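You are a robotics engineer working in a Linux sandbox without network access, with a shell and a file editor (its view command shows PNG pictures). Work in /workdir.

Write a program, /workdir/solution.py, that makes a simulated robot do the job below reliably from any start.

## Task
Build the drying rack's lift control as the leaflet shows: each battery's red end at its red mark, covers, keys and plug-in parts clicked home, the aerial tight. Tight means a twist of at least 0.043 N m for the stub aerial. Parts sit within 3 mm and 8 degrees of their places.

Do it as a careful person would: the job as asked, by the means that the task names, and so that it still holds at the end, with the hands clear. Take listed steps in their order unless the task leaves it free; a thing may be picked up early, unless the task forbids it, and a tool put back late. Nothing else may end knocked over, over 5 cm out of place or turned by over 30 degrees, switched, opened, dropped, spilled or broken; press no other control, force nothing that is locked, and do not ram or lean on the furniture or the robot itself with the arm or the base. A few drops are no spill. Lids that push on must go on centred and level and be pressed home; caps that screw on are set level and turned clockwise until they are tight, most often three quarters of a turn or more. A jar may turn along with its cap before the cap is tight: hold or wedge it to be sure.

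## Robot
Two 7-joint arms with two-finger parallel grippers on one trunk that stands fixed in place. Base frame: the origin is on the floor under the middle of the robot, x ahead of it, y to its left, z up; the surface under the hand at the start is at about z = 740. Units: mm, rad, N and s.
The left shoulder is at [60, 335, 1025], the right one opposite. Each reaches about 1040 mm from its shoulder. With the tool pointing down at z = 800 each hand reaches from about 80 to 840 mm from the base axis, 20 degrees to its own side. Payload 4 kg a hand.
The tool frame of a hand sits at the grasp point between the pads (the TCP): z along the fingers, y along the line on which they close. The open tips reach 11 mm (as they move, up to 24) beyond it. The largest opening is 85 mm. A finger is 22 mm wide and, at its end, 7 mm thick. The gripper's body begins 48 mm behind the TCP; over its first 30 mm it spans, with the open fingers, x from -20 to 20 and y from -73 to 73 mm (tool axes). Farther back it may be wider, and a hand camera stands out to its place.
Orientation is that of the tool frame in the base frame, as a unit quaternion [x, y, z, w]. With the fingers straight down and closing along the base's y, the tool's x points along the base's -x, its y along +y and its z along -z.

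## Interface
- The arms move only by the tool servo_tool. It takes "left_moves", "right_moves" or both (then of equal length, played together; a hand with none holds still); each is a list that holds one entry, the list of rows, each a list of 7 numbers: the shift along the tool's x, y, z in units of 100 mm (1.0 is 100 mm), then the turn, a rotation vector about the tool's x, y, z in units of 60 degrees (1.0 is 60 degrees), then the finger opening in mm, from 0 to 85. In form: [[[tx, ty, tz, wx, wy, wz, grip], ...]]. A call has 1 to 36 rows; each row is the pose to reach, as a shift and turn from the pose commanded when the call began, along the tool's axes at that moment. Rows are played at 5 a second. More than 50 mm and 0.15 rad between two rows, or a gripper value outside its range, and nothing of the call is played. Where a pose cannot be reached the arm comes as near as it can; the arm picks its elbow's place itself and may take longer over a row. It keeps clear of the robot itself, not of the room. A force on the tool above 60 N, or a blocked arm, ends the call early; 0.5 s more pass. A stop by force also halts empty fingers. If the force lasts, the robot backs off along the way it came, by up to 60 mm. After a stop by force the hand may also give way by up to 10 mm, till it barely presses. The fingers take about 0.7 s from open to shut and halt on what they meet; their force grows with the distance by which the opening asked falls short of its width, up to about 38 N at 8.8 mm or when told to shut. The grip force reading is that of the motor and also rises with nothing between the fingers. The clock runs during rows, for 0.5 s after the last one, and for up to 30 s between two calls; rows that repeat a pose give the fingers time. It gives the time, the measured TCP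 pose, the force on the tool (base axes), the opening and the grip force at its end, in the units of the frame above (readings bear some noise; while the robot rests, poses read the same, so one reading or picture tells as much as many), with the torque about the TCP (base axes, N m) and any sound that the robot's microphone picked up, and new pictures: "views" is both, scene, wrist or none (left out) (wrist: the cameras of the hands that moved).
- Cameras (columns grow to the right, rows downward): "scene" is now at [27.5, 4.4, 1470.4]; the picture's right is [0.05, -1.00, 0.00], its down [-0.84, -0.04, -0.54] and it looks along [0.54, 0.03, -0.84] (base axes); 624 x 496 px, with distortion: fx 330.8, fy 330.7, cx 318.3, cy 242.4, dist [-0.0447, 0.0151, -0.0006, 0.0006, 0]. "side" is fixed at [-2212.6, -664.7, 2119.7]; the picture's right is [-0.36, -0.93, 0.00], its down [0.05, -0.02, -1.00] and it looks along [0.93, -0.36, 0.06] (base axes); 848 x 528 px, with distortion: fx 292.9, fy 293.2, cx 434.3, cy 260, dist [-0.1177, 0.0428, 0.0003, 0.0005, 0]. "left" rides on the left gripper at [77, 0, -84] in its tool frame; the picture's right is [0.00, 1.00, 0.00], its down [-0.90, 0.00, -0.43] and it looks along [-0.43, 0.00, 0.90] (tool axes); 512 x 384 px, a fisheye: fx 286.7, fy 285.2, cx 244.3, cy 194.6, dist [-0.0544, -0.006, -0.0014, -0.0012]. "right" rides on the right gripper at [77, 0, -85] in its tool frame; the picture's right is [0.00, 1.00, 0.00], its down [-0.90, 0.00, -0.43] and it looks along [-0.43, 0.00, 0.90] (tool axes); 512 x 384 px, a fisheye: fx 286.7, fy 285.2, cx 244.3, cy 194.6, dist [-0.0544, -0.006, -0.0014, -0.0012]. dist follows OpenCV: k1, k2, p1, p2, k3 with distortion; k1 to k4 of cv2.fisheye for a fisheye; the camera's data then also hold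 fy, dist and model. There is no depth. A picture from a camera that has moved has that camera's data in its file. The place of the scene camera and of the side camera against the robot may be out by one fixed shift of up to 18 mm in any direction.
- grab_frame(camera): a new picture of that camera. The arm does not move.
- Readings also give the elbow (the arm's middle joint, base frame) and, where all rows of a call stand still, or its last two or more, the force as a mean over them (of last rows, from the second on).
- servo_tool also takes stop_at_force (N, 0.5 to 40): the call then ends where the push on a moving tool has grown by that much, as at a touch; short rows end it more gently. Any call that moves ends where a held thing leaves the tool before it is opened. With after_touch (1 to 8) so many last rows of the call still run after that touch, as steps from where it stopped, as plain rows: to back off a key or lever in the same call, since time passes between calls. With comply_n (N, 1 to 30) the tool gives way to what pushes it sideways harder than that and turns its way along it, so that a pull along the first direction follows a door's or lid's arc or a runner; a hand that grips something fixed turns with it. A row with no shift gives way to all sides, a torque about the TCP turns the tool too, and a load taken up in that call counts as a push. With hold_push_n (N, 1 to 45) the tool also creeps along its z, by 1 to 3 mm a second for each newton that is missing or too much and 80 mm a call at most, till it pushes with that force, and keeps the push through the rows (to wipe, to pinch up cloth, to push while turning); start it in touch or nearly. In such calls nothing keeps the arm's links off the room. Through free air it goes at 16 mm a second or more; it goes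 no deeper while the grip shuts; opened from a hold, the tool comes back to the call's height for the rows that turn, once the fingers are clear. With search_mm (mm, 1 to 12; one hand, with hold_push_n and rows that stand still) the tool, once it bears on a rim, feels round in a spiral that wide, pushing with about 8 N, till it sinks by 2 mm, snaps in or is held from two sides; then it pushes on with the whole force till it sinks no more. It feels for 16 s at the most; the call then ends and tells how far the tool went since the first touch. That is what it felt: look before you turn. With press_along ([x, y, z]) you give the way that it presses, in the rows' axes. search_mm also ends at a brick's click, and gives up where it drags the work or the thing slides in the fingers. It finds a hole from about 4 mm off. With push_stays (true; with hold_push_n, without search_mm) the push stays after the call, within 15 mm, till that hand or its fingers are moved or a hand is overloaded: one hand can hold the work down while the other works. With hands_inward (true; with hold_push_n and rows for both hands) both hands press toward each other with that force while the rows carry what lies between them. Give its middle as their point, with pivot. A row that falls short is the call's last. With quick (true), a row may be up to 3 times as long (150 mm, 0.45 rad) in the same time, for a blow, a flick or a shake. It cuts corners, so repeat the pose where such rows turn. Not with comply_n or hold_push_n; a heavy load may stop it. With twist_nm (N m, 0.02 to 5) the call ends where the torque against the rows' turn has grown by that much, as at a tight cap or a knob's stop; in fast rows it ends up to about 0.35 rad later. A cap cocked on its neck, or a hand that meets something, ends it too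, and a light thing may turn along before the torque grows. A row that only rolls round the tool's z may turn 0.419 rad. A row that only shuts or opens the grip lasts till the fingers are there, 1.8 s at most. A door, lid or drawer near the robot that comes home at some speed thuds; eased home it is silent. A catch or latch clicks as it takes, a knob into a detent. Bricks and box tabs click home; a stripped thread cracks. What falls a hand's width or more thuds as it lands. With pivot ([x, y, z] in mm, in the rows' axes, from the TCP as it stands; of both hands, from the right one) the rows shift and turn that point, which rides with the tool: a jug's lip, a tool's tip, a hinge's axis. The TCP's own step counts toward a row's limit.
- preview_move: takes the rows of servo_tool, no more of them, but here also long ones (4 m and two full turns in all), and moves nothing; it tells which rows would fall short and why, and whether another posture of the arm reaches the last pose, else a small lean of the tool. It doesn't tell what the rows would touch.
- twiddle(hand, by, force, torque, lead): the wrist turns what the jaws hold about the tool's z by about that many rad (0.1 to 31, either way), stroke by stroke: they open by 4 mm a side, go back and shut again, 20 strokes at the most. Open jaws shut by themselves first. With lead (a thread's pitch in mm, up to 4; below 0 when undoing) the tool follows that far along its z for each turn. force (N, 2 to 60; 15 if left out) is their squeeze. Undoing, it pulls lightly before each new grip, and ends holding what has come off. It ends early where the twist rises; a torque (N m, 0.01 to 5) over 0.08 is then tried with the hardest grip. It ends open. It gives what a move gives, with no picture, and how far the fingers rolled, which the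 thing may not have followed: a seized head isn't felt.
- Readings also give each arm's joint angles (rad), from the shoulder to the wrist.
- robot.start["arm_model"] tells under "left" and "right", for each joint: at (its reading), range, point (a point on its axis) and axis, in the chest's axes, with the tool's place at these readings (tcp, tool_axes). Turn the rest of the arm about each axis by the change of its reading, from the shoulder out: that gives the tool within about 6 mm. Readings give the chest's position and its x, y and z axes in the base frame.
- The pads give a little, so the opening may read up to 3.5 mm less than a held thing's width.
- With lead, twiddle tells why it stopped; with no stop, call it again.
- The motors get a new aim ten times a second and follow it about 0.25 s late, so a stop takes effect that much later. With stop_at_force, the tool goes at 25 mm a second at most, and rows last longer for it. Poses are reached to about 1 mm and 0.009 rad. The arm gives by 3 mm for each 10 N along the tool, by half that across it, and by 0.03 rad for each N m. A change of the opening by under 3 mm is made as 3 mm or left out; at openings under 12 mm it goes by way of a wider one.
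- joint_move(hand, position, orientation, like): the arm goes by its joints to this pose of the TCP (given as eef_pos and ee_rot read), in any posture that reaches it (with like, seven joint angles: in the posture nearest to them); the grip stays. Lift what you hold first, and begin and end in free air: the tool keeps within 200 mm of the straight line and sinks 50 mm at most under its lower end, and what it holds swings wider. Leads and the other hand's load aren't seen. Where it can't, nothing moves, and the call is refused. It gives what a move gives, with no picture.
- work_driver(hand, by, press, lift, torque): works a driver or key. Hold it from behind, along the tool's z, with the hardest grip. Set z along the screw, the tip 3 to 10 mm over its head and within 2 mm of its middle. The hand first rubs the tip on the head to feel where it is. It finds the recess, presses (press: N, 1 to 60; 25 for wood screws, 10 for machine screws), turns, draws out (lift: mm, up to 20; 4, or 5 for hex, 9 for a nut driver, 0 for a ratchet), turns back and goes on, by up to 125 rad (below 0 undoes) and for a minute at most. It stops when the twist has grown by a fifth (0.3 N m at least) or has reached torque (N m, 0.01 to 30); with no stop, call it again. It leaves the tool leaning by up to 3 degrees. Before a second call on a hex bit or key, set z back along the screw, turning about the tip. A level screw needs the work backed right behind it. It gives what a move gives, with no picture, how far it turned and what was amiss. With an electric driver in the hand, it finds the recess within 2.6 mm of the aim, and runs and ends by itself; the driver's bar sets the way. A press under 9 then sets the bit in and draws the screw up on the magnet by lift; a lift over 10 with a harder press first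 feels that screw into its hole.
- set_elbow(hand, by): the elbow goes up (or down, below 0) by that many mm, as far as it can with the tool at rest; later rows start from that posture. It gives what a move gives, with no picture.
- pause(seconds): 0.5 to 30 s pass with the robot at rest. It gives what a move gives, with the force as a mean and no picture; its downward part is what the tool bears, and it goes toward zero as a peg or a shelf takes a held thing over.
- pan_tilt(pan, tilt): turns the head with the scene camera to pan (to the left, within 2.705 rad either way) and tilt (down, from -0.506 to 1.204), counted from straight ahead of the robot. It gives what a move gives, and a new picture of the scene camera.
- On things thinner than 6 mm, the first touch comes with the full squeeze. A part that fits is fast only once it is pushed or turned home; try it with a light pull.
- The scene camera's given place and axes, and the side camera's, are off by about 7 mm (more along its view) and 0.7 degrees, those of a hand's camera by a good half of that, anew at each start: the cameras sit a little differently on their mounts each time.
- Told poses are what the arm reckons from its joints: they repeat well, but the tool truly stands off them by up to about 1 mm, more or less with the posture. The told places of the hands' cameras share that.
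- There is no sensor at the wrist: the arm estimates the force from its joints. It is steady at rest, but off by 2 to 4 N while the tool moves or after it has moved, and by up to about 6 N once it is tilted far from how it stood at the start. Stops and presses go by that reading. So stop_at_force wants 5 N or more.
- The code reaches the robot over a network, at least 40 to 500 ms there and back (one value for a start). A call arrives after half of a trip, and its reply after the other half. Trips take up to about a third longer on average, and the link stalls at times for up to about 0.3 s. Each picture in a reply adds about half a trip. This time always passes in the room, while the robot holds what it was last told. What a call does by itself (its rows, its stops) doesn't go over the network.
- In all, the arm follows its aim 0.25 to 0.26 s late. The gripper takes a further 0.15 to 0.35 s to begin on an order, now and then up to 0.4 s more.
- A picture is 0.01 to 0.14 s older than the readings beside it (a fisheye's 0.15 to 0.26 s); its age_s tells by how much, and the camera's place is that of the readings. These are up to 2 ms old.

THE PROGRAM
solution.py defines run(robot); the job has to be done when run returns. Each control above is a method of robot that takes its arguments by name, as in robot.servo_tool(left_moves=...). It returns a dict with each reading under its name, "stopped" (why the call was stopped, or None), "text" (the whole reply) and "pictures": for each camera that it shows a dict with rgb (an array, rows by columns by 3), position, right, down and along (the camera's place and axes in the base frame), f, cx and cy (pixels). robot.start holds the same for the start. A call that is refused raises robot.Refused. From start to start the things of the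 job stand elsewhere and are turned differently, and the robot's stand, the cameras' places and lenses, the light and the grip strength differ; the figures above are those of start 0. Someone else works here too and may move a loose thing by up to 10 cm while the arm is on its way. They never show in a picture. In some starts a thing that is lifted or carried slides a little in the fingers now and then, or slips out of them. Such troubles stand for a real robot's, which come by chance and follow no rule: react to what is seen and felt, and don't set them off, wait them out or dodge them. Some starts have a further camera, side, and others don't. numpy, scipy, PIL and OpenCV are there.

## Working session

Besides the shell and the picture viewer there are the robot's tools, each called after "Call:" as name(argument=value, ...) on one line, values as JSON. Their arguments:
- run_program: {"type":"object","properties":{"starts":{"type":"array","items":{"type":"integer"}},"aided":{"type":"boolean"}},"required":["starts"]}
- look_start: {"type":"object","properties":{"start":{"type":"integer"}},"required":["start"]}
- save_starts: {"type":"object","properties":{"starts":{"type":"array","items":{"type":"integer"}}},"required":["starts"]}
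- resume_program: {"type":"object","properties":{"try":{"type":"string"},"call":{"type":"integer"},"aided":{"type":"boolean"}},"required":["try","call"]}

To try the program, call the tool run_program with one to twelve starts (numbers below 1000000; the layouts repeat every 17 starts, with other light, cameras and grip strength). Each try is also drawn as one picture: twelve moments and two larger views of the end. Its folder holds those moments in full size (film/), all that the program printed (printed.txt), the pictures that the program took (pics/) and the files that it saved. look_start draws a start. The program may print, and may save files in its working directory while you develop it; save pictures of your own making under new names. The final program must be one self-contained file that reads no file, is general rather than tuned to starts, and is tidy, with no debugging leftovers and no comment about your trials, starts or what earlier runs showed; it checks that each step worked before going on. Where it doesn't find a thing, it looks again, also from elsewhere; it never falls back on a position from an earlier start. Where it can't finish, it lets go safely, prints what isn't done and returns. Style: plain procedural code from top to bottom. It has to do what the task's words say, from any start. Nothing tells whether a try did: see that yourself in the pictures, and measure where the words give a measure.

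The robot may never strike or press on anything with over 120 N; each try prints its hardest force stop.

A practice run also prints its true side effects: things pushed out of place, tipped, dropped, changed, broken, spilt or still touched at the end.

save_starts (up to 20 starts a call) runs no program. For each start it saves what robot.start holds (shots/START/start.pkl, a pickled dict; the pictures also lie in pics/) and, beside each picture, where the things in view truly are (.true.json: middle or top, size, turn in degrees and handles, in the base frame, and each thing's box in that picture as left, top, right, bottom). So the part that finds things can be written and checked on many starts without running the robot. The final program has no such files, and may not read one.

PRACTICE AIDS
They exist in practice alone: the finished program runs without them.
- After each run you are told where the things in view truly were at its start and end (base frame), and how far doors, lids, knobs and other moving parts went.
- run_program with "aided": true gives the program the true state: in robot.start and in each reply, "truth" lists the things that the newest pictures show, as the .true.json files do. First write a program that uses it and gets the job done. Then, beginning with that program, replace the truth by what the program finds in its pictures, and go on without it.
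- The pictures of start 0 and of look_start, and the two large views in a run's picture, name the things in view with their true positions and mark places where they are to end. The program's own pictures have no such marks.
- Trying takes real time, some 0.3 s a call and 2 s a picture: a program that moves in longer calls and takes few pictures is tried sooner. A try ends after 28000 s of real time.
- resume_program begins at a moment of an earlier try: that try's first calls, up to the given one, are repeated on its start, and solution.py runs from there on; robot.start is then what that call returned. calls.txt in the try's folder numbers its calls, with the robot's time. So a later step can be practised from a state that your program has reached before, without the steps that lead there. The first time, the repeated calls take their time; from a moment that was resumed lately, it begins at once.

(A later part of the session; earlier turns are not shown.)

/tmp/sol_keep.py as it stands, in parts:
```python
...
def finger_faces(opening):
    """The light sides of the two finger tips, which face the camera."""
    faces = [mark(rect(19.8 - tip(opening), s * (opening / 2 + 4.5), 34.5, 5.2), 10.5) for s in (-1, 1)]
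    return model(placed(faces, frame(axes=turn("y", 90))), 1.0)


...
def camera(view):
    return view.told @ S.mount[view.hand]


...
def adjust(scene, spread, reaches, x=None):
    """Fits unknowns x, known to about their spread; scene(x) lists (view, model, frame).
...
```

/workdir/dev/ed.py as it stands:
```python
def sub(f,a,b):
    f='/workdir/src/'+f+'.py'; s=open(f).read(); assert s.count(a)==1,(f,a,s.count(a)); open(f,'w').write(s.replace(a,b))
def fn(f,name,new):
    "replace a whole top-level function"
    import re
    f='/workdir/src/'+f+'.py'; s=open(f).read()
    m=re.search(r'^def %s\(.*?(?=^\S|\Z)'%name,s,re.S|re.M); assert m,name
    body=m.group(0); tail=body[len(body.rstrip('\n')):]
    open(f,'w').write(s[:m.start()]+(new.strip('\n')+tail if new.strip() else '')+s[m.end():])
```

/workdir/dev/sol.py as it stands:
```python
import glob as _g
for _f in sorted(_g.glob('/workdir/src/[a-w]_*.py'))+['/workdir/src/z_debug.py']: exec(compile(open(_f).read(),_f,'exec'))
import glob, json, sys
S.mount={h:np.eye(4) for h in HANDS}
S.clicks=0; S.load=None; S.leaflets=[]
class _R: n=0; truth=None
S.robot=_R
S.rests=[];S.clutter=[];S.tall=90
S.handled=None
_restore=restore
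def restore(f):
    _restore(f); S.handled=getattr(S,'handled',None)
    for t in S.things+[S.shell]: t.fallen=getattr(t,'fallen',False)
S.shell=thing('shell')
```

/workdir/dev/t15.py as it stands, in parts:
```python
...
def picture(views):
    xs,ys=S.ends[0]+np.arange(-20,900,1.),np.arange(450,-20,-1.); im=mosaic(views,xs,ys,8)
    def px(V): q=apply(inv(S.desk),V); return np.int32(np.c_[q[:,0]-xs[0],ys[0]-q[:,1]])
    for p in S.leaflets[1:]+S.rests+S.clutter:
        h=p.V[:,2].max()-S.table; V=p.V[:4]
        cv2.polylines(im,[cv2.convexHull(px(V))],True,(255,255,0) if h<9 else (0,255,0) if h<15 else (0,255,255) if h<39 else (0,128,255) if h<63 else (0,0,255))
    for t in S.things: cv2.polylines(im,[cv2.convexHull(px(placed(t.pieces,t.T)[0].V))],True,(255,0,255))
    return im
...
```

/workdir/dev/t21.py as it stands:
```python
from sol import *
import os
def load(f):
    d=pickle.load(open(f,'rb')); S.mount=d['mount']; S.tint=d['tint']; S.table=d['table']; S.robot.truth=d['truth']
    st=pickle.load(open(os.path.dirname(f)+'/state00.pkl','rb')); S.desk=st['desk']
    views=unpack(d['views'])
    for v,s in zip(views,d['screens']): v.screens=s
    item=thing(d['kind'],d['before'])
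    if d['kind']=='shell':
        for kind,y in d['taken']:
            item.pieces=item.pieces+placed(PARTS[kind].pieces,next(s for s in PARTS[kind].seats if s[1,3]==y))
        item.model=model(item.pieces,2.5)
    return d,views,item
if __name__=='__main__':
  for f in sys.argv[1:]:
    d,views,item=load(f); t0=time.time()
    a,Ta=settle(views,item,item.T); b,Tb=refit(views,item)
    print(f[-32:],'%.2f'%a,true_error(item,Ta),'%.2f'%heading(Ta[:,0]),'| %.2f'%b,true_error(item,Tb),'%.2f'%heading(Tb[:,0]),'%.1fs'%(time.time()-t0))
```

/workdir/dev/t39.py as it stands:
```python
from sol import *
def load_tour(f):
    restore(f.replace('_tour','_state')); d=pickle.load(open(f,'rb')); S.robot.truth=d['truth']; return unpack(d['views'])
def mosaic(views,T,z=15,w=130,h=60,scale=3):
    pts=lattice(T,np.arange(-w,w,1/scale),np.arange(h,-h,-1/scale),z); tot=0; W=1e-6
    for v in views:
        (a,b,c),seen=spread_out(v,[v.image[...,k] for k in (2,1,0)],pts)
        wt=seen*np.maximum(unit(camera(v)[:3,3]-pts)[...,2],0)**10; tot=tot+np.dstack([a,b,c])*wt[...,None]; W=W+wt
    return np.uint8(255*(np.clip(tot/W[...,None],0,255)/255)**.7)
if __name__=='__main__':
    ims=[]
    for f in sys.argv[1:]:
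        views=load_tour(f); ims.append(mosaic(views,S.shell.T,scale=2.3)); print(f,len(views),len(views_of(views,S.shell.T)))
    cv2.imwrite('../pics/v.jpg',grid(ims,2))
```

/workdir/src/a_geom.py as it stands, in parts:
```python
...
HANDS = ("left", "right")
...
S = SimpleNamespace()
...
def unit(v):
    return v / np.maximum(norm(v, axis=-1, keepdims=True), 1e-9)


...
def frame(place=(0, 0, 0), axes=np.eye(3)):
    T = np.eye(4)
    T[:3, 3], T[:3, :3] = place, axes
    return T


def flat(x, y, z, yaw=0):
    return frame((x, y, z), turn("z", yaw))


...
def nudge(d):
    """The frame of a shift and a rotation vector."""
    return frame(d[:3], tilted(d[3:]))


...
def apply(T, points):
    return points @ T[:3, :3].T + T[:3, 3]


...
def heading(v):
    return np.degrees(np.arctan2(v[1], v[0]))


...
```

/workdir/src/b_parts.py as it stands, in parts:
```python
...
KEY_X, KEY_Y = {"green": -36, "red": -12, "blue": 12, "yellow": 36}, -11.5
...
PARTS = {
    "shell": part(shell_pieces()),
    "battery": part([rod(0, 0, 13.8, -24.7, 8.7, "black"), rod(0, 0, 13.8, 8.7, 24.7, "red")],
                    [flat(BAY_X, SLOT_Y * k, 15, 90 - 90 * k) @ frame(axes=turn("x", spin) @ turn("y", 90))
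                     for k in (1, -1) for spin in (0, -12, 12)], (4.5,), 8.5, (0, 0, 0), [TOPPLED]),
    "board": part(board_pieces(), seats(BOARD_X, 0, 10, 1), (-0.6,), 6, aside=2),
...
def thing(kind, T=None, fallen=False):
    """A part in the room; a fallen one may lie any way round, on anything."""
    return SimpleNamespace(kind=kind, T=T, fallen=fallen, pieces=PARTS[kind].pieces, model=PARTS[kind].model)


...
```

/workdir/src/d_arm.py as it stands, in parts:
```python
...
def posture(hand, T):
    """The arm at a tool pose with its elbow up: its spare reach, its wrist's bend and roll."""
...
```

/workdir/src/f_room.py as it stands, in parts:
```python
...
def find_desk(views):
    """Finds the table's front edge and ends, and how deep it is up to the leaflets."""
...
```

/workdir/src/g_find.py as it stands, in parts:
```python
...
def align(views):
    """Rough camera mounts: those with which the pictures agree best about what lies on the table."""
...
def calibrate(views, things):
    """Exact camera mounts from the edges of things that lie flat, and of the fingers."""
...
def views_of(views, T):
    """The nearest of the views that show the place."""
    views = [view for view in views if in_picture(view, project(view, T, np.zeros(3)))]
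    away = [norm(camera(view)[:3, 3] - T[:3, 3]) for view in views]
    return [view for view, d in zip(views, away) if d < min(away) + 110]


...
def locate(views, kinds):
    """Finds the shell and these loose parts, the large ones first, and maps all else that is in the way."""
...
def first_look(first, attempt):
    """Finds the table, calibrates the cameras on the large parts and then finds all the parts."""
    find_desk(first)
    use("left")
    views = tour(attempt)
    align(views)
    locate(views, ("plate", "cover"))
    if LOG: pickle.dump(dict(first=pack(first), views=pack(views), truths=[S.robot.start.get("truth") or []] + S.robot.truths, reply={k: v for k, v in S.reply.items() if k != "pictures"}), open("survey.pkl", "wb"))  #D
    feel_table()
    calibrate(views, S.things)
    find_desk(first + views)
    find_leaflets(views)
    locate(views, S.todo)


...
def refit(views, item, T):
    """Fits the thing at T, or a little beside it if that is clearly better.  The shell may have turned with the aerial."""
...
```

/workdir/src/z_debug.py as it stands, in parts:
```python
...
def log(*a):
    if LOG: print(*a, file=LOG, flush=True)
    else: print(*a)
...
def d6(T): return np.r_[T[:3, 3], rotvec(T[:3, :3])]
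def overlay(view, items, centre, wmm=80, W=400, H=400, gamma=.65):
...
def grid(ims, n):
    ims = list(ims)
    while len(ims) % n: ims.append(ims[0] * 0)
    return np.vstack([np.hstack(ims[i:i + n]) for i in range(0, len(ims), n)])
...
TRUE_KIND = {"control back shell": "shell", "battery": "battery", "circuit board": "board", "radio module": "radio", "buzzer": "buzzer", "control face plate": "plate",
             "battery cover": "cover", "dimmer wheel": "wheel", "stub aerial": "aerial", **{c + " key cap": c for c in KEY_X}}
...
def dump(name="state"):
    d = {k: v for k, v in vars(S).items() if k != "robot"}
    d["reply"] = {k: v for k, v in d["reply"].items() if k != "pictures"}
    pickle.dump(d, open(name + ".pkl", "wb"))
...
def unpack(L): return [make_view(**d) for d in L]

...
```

View /workdir/pics/v.jpg

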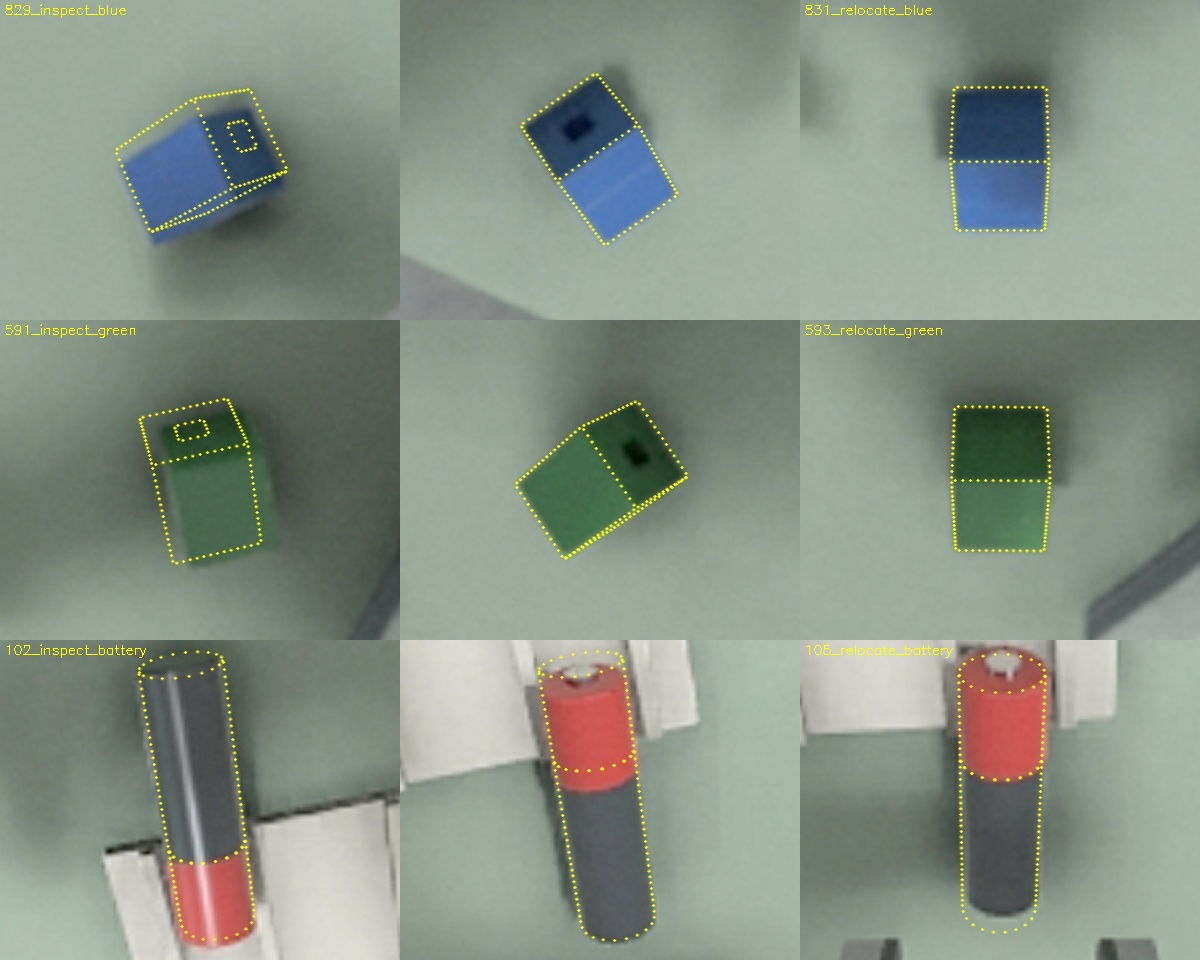

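```bash
cd /workdir/dev; export OMP_NUM_THREADS=1 OPENBLAS_NUM_THREADS=1; cat > t43.py <<'E'
# per-view error against truth for keys/wheel/buzzer lying on the table
from t21 import *
for run in sorted(glob.glob('../runs/'+sys.argv[1])):
    E={h:[] for h in HANDS}
    for f in sorted(glob.glob(run+'/*_inspect_*.pkl')+glob.glob(run+'/*_relocate_*.pkl')):
        if f.split('_')[-1][:-4] not in (*KEY_X,'wheel','cover'): continue
        d,views,item=load(f)
        L=[t for t in (d['truth'] or []) if TRUE_KIND.get(t['name'])==item.kind]
        if not L: continue
        p=PARTS[item.kind]
        for v in views:
            T0=d['T'].copy(); T0[:2,3]+=(np.array(L[0]['centre'])-apply(T0,(p.low+p.high)/2))[:2]
            s,T=refit([v],item,T0); e=(apply(T,(p.low+p.high)/2)-L[0]['centre'])
            if s<.3: continue
            ray=unit(apply(T,p.centre)-camera(v)[:3,3]); ec=(e-ray*(e@ray))@camera(v)[:3,:3]
            E[v.hand].append(np.r_[e[:2],ec[:2]])
            if len(sys.argv)>2: print(f[-24:],v.hand,'%.2f'%s,e[:2],'cam',ec[:2],'roll %.0f'%posture(v.hand,v.tool).roll if hasattr(S,'reply') else '',v.picture.get('age_s'))
    for h in HANDS:
        if E[h]: A=np.array(E[h]); print(run[8:],h,len(A),'world',A[:,:2].mean(0),A[:,:2].std(0),'cam',A[:,2:].mean(0),A[:,2:].std(0),'mount',d6(d['mount'][h]))
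E
python3 t43.py '036_start44' v | head -40; python3 t43.py '036*'
```

```text
44/1025_inspect_blue.pkl right 0.45 [-0.57 -6.19] cam [2.97 1.87]  0.197
44/1025_inspect_blue.pkl right 0.61 [ 0.41 -2.13] cam [2.19 1.81]  0.194
44/1025_inspect_blue.pkl right 0.46 [ 0.51 -1.01] cam [1.31 2.26]  0.181
44/1025_inspect_blue.pkl right 0.58 [ 0.06 -1.07] cam [-0.65  1.42]  0.195
4/1028_relocate_blue.pkl right 0.67 [-0.12 -2.53] cam [1.3  1.11]  0.19
44/1055_inspect_blue.pkl left 0.66 [-0.55 -0.45] cam [-0.03 -0.34]  0.175
44/1055_inspect_blue.pkl left 0.86 [-0.08  0.25] cam [-0.22  0.37]  0.169
44/1055_inspect_blue.pkl left 0.81 [-0.56  0.07] cam [-0.31  0.6 ]  0.158
44/1055_inspect_blue.pkl left 0.85 [-0.33 -0.38] cam [-0.44  0.37]  0.157
4/1059_relocate_blue.pkl left 0.79 [-0.07  0.18] cam [-0.08  0.32]  0.158
44/398_inspect_cover.pkl left 0.97 [ 0.78 -0.07] cam [-0.74 -0.2 ]  0.168
44/398_inspect_cover.pkl left 0.97 [0.11 0.08] cam [ 0.03 -0.21]  0.182
4/402_relocate_cover.pkl left 0.91 [0.46 0.06] cam [-0.23 -0.46]  0.186
44/572_inspect_wheel.pkl left 0.63 [-0.33 -0.09] cam [-0.15  0.25]  0.172
44/572_inspect_wheel.pkl right 0.44 [-1.65 -1.23] cam [1.88 0.83]  0.183
4/574_relocate_wheel.pkl right 0.50 [-1.32 -0.84] cam [1.5  0.49]  0.173
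44/591_inspect_green.pkl right 0.37 [ 3.39 -0.37] cam [1.22 2.38]  0.186
44/591_inspect_green.pkl right 0.73 [ 0.3  -2.07] cam [1.67 1.01]  0.198
4/593_relocate_green.pkl right 0.73 [ 3.72 -0.24] cam [1.04 2.05]  0.19
44/642_inspect_green.pkl left 0.50 [ 0.2  -0.35] cam [-0.35  0.08]  0.165
44/642_inspect_green.pkl right 0.73 [ 0.38 -2.47] cam [1.98 1.19]  0.195
4/644_relocate_green.pkl right 0.71 [ 3.69 -0.43] cam [1.14 2.01]  0.177
44/661_inspect_green.pkl right 0.58 [-0.44  0.72] cam [0.03 0.91]  0.201
44/661_inspect_green.pkl right 0.48 [ 2.72 -0.58] cam [2.07 1.79]  0.179
4/666_relocate_green.pkl left 0.65 [ 0.5  -0.14] cam [-0.45  0.41]  0.177
4/695_inspect_yellow.pkl left 0.82 [0.23 0.19] cam [-0.23  0.05]  0.169
4/695_inspect_yellow.pkl left 0.75 [-0.75 -0.04] cam [-0.66  0.31]  0.172
/698_relocate_yellow.pkl left 0.84 [-0.37 -0.06] cam [-0.37 -0.04]  0.154
4/723_inspect_yellow.pkl left 0.85 [0.62 0.11] cam [-0.44  0.53]  0.166
4/723_inspect_yellow.pkl left 0.72 [0.39 0.47] cam [ 0.16 -0.39]  0.175
/725_relocate_yellow.pkl left 0.82 [0.1  0.85] cam [-0.1 -0.6]  0.173
rt44/754_inspect_red.pkl right 0.54 [-0.05  0.74] cam [0.12 0.6 ]  0.189
rt44/754_inspect_red.pkl left 0.64 [-0.43  0.41] cam [-0.56  0.2 ]  0.167
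t44/757_relocate_red.pkl left 0.64 [-0.25  0.26] cam [-0.19  0.3 ]  0.166
rt44/781_inspect_red.pkl left 0.71 [-0.52  0.05] cam [ 0.06 -0.46]  0.157
rt44/781_inspect_red.pkl left 0.86 [-0.79  1.07] cam [-1.07  0.55]  0.179
t44/783_relocate_red.pkl left 0.85 [-0.62  0.88] cam [-0.9   0.27]  0.182
rt44/805_inspect_red.pkl left 0.80 [ 0.05 -0.15] cam [-0.07  0.06]  0.155
rt44/805_inspect_red.pkl left 0.73 [-0.59  0.05] cam [-0.49  0.39]  0.18
t44/808_relocate_red.pkl left 0.73 [-0.08  0.11] cam [-0.09  0.27]  0.166
036_start38 left 2 world [-1.77  1.34] [0.09 0.23] cam [0.62 1.42] [1.17 0.92] mount [ -2.11  -1.1  -11.62  -0.06   0.35  -0.28]
036_start38 right 44 world [0.19 0.13] [0.34 0.39] cam [0.   0.19] [0.4 0.3] mount [ 1.2   2.39 -6.34 -0.05  0.35  0.33]
036_start39 right 30 world [-0.09  0.17] [0.42 0.31] cam [0.06 0.17] [0.3  0.35] mount [ 2.48  1.6   1.56  0.13 -0.26  0.15]
036_start42 left 3 world [-1.22  0.29] [0.75 0.32] cam [ 0.39 -0.32] [0.81 0.86] mount [-0.36 -4.48  4.91 -0.24 -0.17 -0.2 ]
036_start42 right 37 world [0.02 0.01] [0.48 0.44] cam [0.17 0.35] [0.32 0.25] mount [-2.86 -3.2  -1.   -0.12  0.19  0.06]
036_start44 left 25 world [-0.12  0.13] [0.44 0.37] cam [-0.32  0.1 ] [0.3  0.34] mount [-1.35 -0.06  6.23  0.26  0.24 -0.19]
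036_start44 right 27 world [ 0.24 -1.56] [1.75 1.79] cam [1.48 1.46] [0.83 0.54] mount [ 2.52  4.81  1.03  0.46 -0.38 -0.17]
036_start45 left 6 world [ 1.16 -0.59] [0.49 0.29] cam [ 0.05 -0.33] [1.05 0.75] mount [-0.72  1.1   7.58  0.16  0.47 -0.25]
036_start45 right 27 world [ 0.6  -0.09] [0.3  0.44] cam [0.07 0.  ] [0.51 0.48] mount [-0.39 -1.82  2.4  -0.18  0.47  0.3 ]
036_start47 left 13 world [-0.2  -0.42] [0.66 0.52] cam [0.18 0.52] [0.35 0.47] mount [ 1.13  3.69 -9.73 -0.03 -0.24  0.09]
036_start47 right 20 world [ 0.2  -0.62] [0.59 0.4 ] cam [0.05 0.28] [0.49 0.69] mount [ 0.79 -1.17  3.63  0.58 -0.51  0.29]
036_start48 left 8 world [-0.93 -0.32] [0.34 0.37] cam [-0.07 -0.09] [0.79 0.65] mount [ -3.8    1.64 -10.28  -0.23  -0.    -1.05]
036_start48 right 34 world [-0.14  0.29] [0.6  0.83] cam [0.07 0.54] [0.41 0.41] mount [ 0.12  1.05  7.39 -0.15  0.13 -0.  ]
036_start50 left 9 world [0.15 0.22] [0.42 0.44] cam [ 0.01 -0.05] [0.37 0.48] mount [-2.27  0.8  -4.28 -0.07  0.56  0.15]
036_start50 right 23 world [ 0.22 -0.33] [0.2  0.32] cam [ 0.11 -0.14] [0.19 0.38] mount [ 0.8   3.64 -4.31  0.04 -0.3  -0.2 ]
```

```bash
cd /workdir/dev; export OMP_NUM_THREADS=1 OPENBLAS_NUM_THREADS=1; cat > t44.py <<'E'
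from sol import *
import sol
sol.log=lambda *a:0
def survey(run):
    restore(run+'/state00.pkl'); final=dict(S.mount); d=pickle.load(open(run+'/survey.pkl','rb')); S.tint={}; S.mount={h:np.eye(4) for h in HANDS}; S.handled=None
    first=unpack(d['first']); views=unpack(d['views']); S.shell=thing('shell'); find_desk(first); return first,views,final,d
if __name__=='__main__':
  ims=[]
  for run in sys.argv[1:]:
    first,views,final,d=survey('../runs/'+run)
    align(views); print('align',{h:d6(S.mount[h]) for h in HANDS}); locate(views,('plate','cover'))
    print([(t.kind,[v.hand[0] for v in views_of(views,t.T)]) for t in S.things],[v.hand[0] for v in views])
    calibrate(views,S.things); print('cal',{h:d6(S.mount[h]) for h in HANDS})
    for h in HANDS:
        v=[v for v in views if v.hand==h][1]; v2=SimpleNamespace(**{**vars(v),'screens':[]})
        for s in (-1,1): ims.append(overlay(v2,[(finger_faces(v.opening),v.tool)],apply(v.tool,np.array([10,s*47,-6.])),60,300,300))
  cv2.imwrite('../pics/v.jpg',grid(ims,4))
E
python3 t44.py 036_start44 036_start38
```

```text
align {'left': array([ 1.49,  2.75,  4.77,  0.75, -0.17, -0.05]), 'right': array([ 1.74,  4.05,  0.37,  0.19, -0.26, -0.01])}
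[('shell', ['l', 'l', 'l', 'l', 'r', 'r']), ('plate', ['l', 'l', 'l', 'l', 'r', 'r', 'r']), ('cover', ['l', 'l', 'l', 'l', 'r', 'r', 'r'])] ['l', 'l', 'l', 'l', 'l', 'l', 'l', 'r', 'r', 'r', 'r', 'r', 'r']
cal {'left': array([-1.35, -0.06,  6.23,  0.26,  0.24, -0.19]), 'right': array([ 2.52,  4.81,  1.03,  0.46, -0.38, -0.17])}
align {'left': array([ -0.12,   2.08, -11.46,   0.49,   0.02,  -0.24]), 'right': array([ 2.66,  3.78, -6.06,  0.1 ,  0.09,  0.38])}
[('shell', ['l', 'l', 'l', 'l', 'r', 'r', 'r']), ('plate', ['l', 'l', 'l', 'r', 'r', 'r', 'r', 'r']), ('cover', ['l', 'r', 'r', 'r'])] ['l', 'l', 'l', 'l', 'r', 'r', 'r', 'r', 'r', 'r', 'r', 'r']
cal {'left': array([ -2.11,  -1.1 , -11.62,  -0.06,   0.35,  -0.28]), 'right': array([ 1.2 ,  2.39, -6.34, -0.05,  0.35,  0.33])}
```

View /workdir/pics/v.jpg

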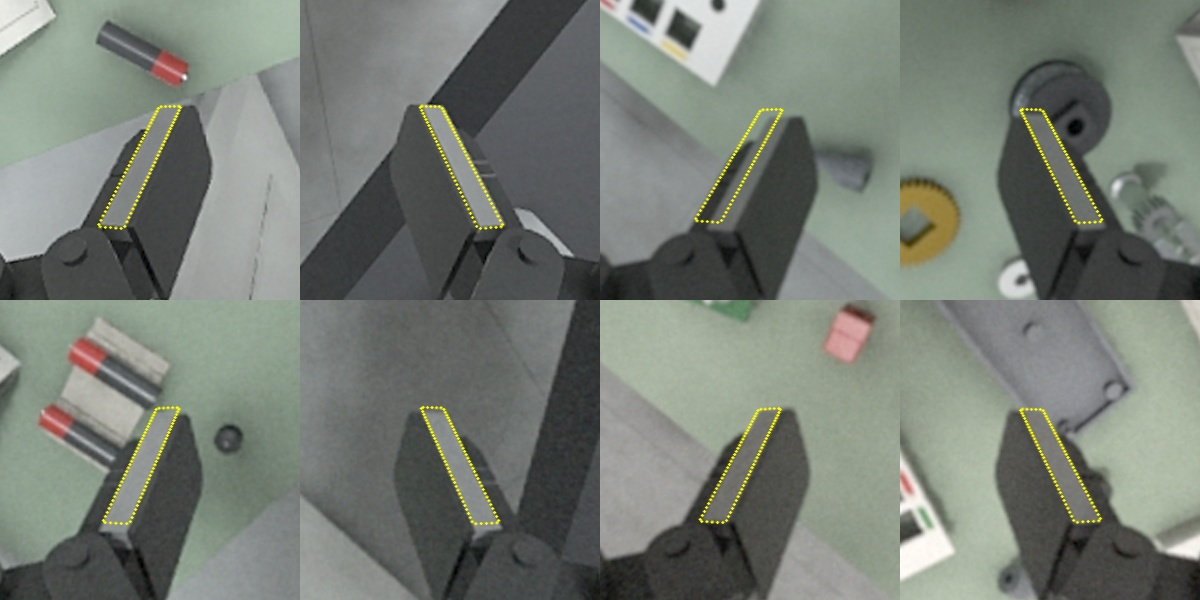

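```bash
cd /workdir; rm -rf src_old4; cp -r src src_old4; cd dev; export OMP_NUM_THREADS=1 OPENBLAS_NUM_THREADS=1; python3 - <<'E'
from ed import *
fn('g_find','calibrate','''
def calibrate(views, things, fingers=()):
    """Exact camera mounts from the edges of things that lie flat, and of the fingers."""
    before = dict(S.mount)
    pairs = [(view, k) for k, item in enumerate(things) for view in views_of(views, item.T)]

    def scene(x):
        S.mount = {hand: before[hand] @ nudge(d) for hand, d in zip(HANDS, x[:12].reshape(2, 6))}
        frames = [flat(*item.T[:2, 3] + [dx, dy], S.table, yaw) @ frame(axes=item.T[:3, :3])
                  for item, (dx, dy, yaw) in zip(things, x[12:].reshape(-1, 3))]
        return [(view, things[k].model, frames[k]) for view, k in pairs] + [*fingers]

    scene(adjust(scene, [6, 6, 6, 1, 1, 1] * 2 + [4, 4, 4] * len(things), (5, 5, 4, 3, 2))[0])


def match_fingers(views, hand):
    """Shifts a camera, with its aim kept on the table, until the finger tips match.  Returns them as a scene."""
    before = S.mount[hand]
    fingers = [(SimpleNamespace(**{**vars(view), "screens": []}), finger_faces(view.opening), view.tool)
               for view in views if view.hand == hand]

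    def scene(x):
        S.mount[hand] = before @ nudge([*x, 0.21 * x[1], -0.21 * x[0], 0])
        return fingers

    fits = [adjust(scene, [4, 4, 4], (6, 4, 3, 2), np.array([a, b, 0.0]))
            for a, b in product((-5, -2.5, 0, 2.5, 5), repeat=2) if fingers] or [(np.zeros(3), 0)]
    log("  fingers", hand, *max(fits, key=lambda found: found[1]), sorted({round(s, 1) for _, s in fits})[-3:])  #D
    return scene(max(fits, key=lambda found: found[1])[0])
''')
sub('g_find','''    calibrate(views, S.things)
''','''    calibrate(views, S.things)
    calibrate(views, S.things, match_fingers(views, "left") + match_fingers(views, "right"))
''')
E
cat > t45.py <<'E'
from t44 import *
from t21 import load
for run in sys.argv[1:]:
    first,views,final,d=survey(run); t0=time.time(); out=[]
    sol.log=lambda *a: out.append('%s %s %.2f %s'%(a[1][0],np.round(a[2],1),a[3],[float(x) for x in a[4]])) if a[0]=='  fingers' else 0
    align(views); locate(views,('plate','cover')); calibrate(views,S.things); t1=time.time()
    calibrate(views, S.things, match_fingers(views, "left") + match_fingers(views, "right")); new=dict(S.mount); t1=time.time()-t1
    print(run[8:],'%.0fs'%t1,*out,'change',*[np.round(d6(inv(final[h])@new[h])[:3],1) for h in HANDS],flush=True)
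    pickle.dump(new,open(run+'/mount2.pkl','wb'))
E
(python3 t45.py ../runs/036_start{38,39,41,42,44,45,46,47} ../runs/035* > /tmp/a.txt &) ; python3 t45.py ../runs/036_start{48,49,50} ../runs/034* ../runs/032* ../runs/029_start{1,3}; sleep 5; cat /tmp/a.txt
```

```text
036_start48 2s l [0.7 0.6 1.1] 0.87 [0.6000000238418579, 0.699999988079071, 0.8999999761581421] r [-0.5 -0.  -1.1] 0.88 [0.6000000238418579, 0.800000011920929, 0.8999999761581421] change [ 0. -0.  0.] [ 0.  0. -0.]
036_start49 2s l [-2.4 -0.3 -0. ] 0.80 [0.6000000238418579, 0.699999988079071, 0.800000011920929] r [-1.4 -0.5 -0.7] 0.88 [0.5, 0.6000000238418579, 0.8999999761581421] change [-0. -0.  0.] [-0. -0.  0.]
036_start50 2s l [-0.8  1.1 -0.3] 0.88 [0.4000000059604645, 0.6000000238418579, 0.8999999761581421] r [ 0.1  0.7 -0.1] 0.80 [0.5, 0.6000000238418579, 0.800000011920929] change [-0.  0. -0.] [-0.  0. -0.]
034_start9 2s l [ 0.   1.3 -0.1] 0.90 [0.699999988079071, 0.800000011920929, 0.8999999761581421] r [-2.7 -0.3 -1.3] 0.91 [0.699999988079071, 0.800000011920929, 0.8999999761581421] change [-0.  0. -0.] [-0.  0. -0.]
032_start4 1s l [-0.4  0.4 -0.7] 0.92 [0.699999988079071, 0.800000011920929, 0.8999999761581421] r [-1.5 -0.2 -0.7] 0.83 [0.5, 0.6000000238418579, 0.800000011920929] change [ 0. -0.  0.] [ 0. -0.  0.]
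032_start5 2s l [ 1.4 -0.   0.9] 0.91 [0.6000000238418579, 0.699999988079071, 0.8999999761581421] r [-1.2 -0.2 -0.7] 0.75 [0.5, 0.6000000238418579, 0.800000011920929] change [ 0. -0.  0.] [-0.  0. -0.]
032_start6 2s l [-1.4  3.  -1.7] 0.90 [0.699999988079071, 0.800000011920929, 0.8999999761581421] r [-0.8  1.9 -0.7] 0.81 [0.6000000238418579, 0.699999988079071, 0.800000011920929] change [-0. -0.  0.] [ 0.2  0.1 -0.1]
036_start38 2s l [ 1.1 -0.2  1.9] 0.91 [0.6000000238418579, 0.699999988079071, 0.8999999761581421] r [-1.6 -0.7 -0.4] 0.84 [0.6000000238418579, 0.699999988079071, 0.800000011920929] change [ 0.   0.2 -0.2] [ 0.  0. -0.]
036_start39 2s l [-0.6  0.3 -0.5] 0.88 [0.6000000238418579, 0.800000011920929, 0.8999999761581421] r [-0.8  0.3 -0.5] 0.82 [0.6000000238418579, 0.699999988079071, 0.800000011920929] change [ 0.  0. -0.] [-0.  0. -0.]
036_start41 2s l [-0.6  0.4 -0.1] 0.88 [0.6000000238418579, 0.699999988079071, 0.8999999761581421] r [-0.2  0.4 -0.3] 0.91 [0.699999988079071, 0.800000011920929, 0.8999999761581421] change [ 0.  0. -0.] [-0. -0. -0.]
036_start42 2s l [-0.7 -2.4  1. ] 0.81 [0.4000000059604645, 0.5, 0.800000011920929] r [-1.  -0.9 -1.2] 0.86 [0.6000000238418579, 0.800000011920929, 0.8999999761581421] change [-0. -0.  0.] [ 0.  0. -0.]
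036_start44 2s l [-0.4  0.2 -0.2] 0.86 [0.6000000238418579, 0.800000011920929, 0.8999999761581421] r [-2.8 -1.4 -0.5] 0.80 [0.5, 0.6000000238418579, 0.800000011920929] change [ 0.  0. -0.] [-2.1 -2.6 -0.7]
036_start45 2s l [-1.   2.5 -1. ] 0.89 [0.699999988079071, 0.800000011920929, 0.8999999761581421] r [-1.  -0.2 -0.2] 0.87 [0.6000000238418579, 0.800000011920929, 0.8999999761581421] change [ 0.  0. -0.] [-0. -0. -0.]
036_start46 2s l [ 1.   0.4 -0.4] 0.91 [0.6000000238418579, 0.699999988079071, 0.8999999761581421] r [-0.7 -0.4 -0.1] 0.89 [0.6000000238418579, 0.800000011920929, 0.8999999761581421] change [ 0.   0.1 -0.1] [ 0. -0.  0.]Traceback (most recent call last):
  File "/workdir/dev/t45.py", line 4, in <module>
    first,views,final,d=survey(run); t0=time.time(); out=[]
                        ~~~~~~^^^^^
  File "/workdir/dev/t44.py", line 5, in survey
    restore(run+'/state00.pkl'); final=dict(S.mount); d=pickle.load(open(run+'/survey.pkl','rb')); S.tint={}; S.mount={h:np.eye(4) for h in HANDS}; S.handled=None
    ~~~~~~~^^^^^^^^^^^^^^^^^^^^
  File "/workdir/dev/sol.py", line 12, in restore
    _restore(f); S.handled=getattr(S,'handled',None)
    ~~~~~~~~^^^
  File "/workdir/src/z_debug.py", line 83, in restore
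    vars(S).update(pickle.load(open(f, "rb")))
                               ~~~~^^^^^^^^^
FileNotFoundError: [Errno 2] No such file or directory: '../runs/032_start7/state00.pkl'
```

```bash
cd /workdir/dev; export OMP_NUM_THREADS=1 OPENBLAS_NUM_THREADS=1; cat > t46.py <<'E'
from sol import *
for run in sorted(glob.glob('../runs/036*')):
    restore(run+'/state00.pkl'); d=pickle.load(open(run+'/survey.pkl','rb')); D=inv(S.desk); L={}
    for T in d['truths']:
        for t in T:
            if 'leaflet' in t['name']: L[(t['name'],tuple(t['centre']))]=t
    out=[]
    for t in L.values():
        F=flat(*t['centre'][:2],740,t['yaw']); w=t['size'][0]/2
        a,b=apply(D@F,np.array([[-w,-63,0],[w,-63,0]]))
        out.append('%s x %.0f..%.0f foot %.1f %.1f'%(t['name'][:4],a[0],b[0],a[1]-S.foot,b[1]-S.foot))
    near=[(t.kind,round(float(S.foot-apply(D@t.T,np.vstack([p.V for p in t.pieces]))[:,1].max()))) for t in S.things]
    print(run[8:],int(run.split('t')[-1])%17,'yaw %.0f'%heading(S.desk[:,0]),out,[n for n in near if n[1]<30])
print(list(L.values())[0])
E
python3 t46.py; cat > t47.py <<'E'
from t39 import *
ims=[]
for f,at in (('../runs/036_start49',(561,308)),('../runs/036_start46',(641,202)),('../runs/036_start45',(485,218))):
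    restore(f+'/state00.pkl'); d=pickle.load(open(f+'/survey.pkl','rb')); views=unpack(d['views'])
    T=frame((*at,740),S.desk[:3,:3]); im=mosaic(views_of(views,T),T,z=0,w=66,h=66,scale=3)
    y=S.foot-apply(inv(S.desk),T[:3,3])[1]; cv2.line(im,(0,int((66-y)*3)),(400,int((66-y)*3)),(0,0,255),1); ims.append(im)
cv2.imwrite('../pics/v.jpg',grid(ims,3))
E
python3 t47.py
```

```text
036_start38 4 yaw -45 ['cont x 303..723 foot 0.8 -6.6'] [('cover', 28), ('battery', -17), ('battery', 26)]
036_start39 5 yaw -45 ['cont x 155..575 foot 2.1 2.1'] [('radio', 22)]
036_start41 7 yaw -45 ['cont x 174..594 foot -8.0 -0.6'] [('shell', 25)]
036_start42 8 yaw -45 ['cont x 186..606 foot 2.2 -5.1'] [('buzzer', 26)]
036_start44 10 yaw -45 ['cont x 121..541 foot -6.6 0.8'] [('battery', 22)]
036_start45 11 yaw -45 ['cont x 220..640 foot -0.8 -0.8'] [('battery', -55), ('yellow', 19)]
036_start46 12 yaw -45 ['cont x 220..640 foot -6.4 -6.4'] [('battery', 9), ('radio', 23), ('buzzer', 11)]
036_start47 13 yaw -45 ['cont x 120..540 foot -2.9 -2.9'] [('blue', -16), ('buzzer', 28)]
036_start48 14 yaw -45 ['cont x 208..628 foot 0.5 7.8'] [('cover', 14), ('battery', 26), ('yellow', 17)]
036_start49 15 yaw -45 ['cont x 235..655 foot 5.0 -2.3'] [('shell', 16), ('battery', -64)]
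036_start50 16 yaw -45 ['cont x 175..595 foot 2.9 -4.4'] [('radio', 22)]
{'name': 'control leaflet', 'centre': [717.0, 171.0, 887.0], 'size': [420.0, 126.0, 293.0], 'yaw': -46.0, 'tilt': 0, 'foot_top_z': [740.0, 1033.0]}
```

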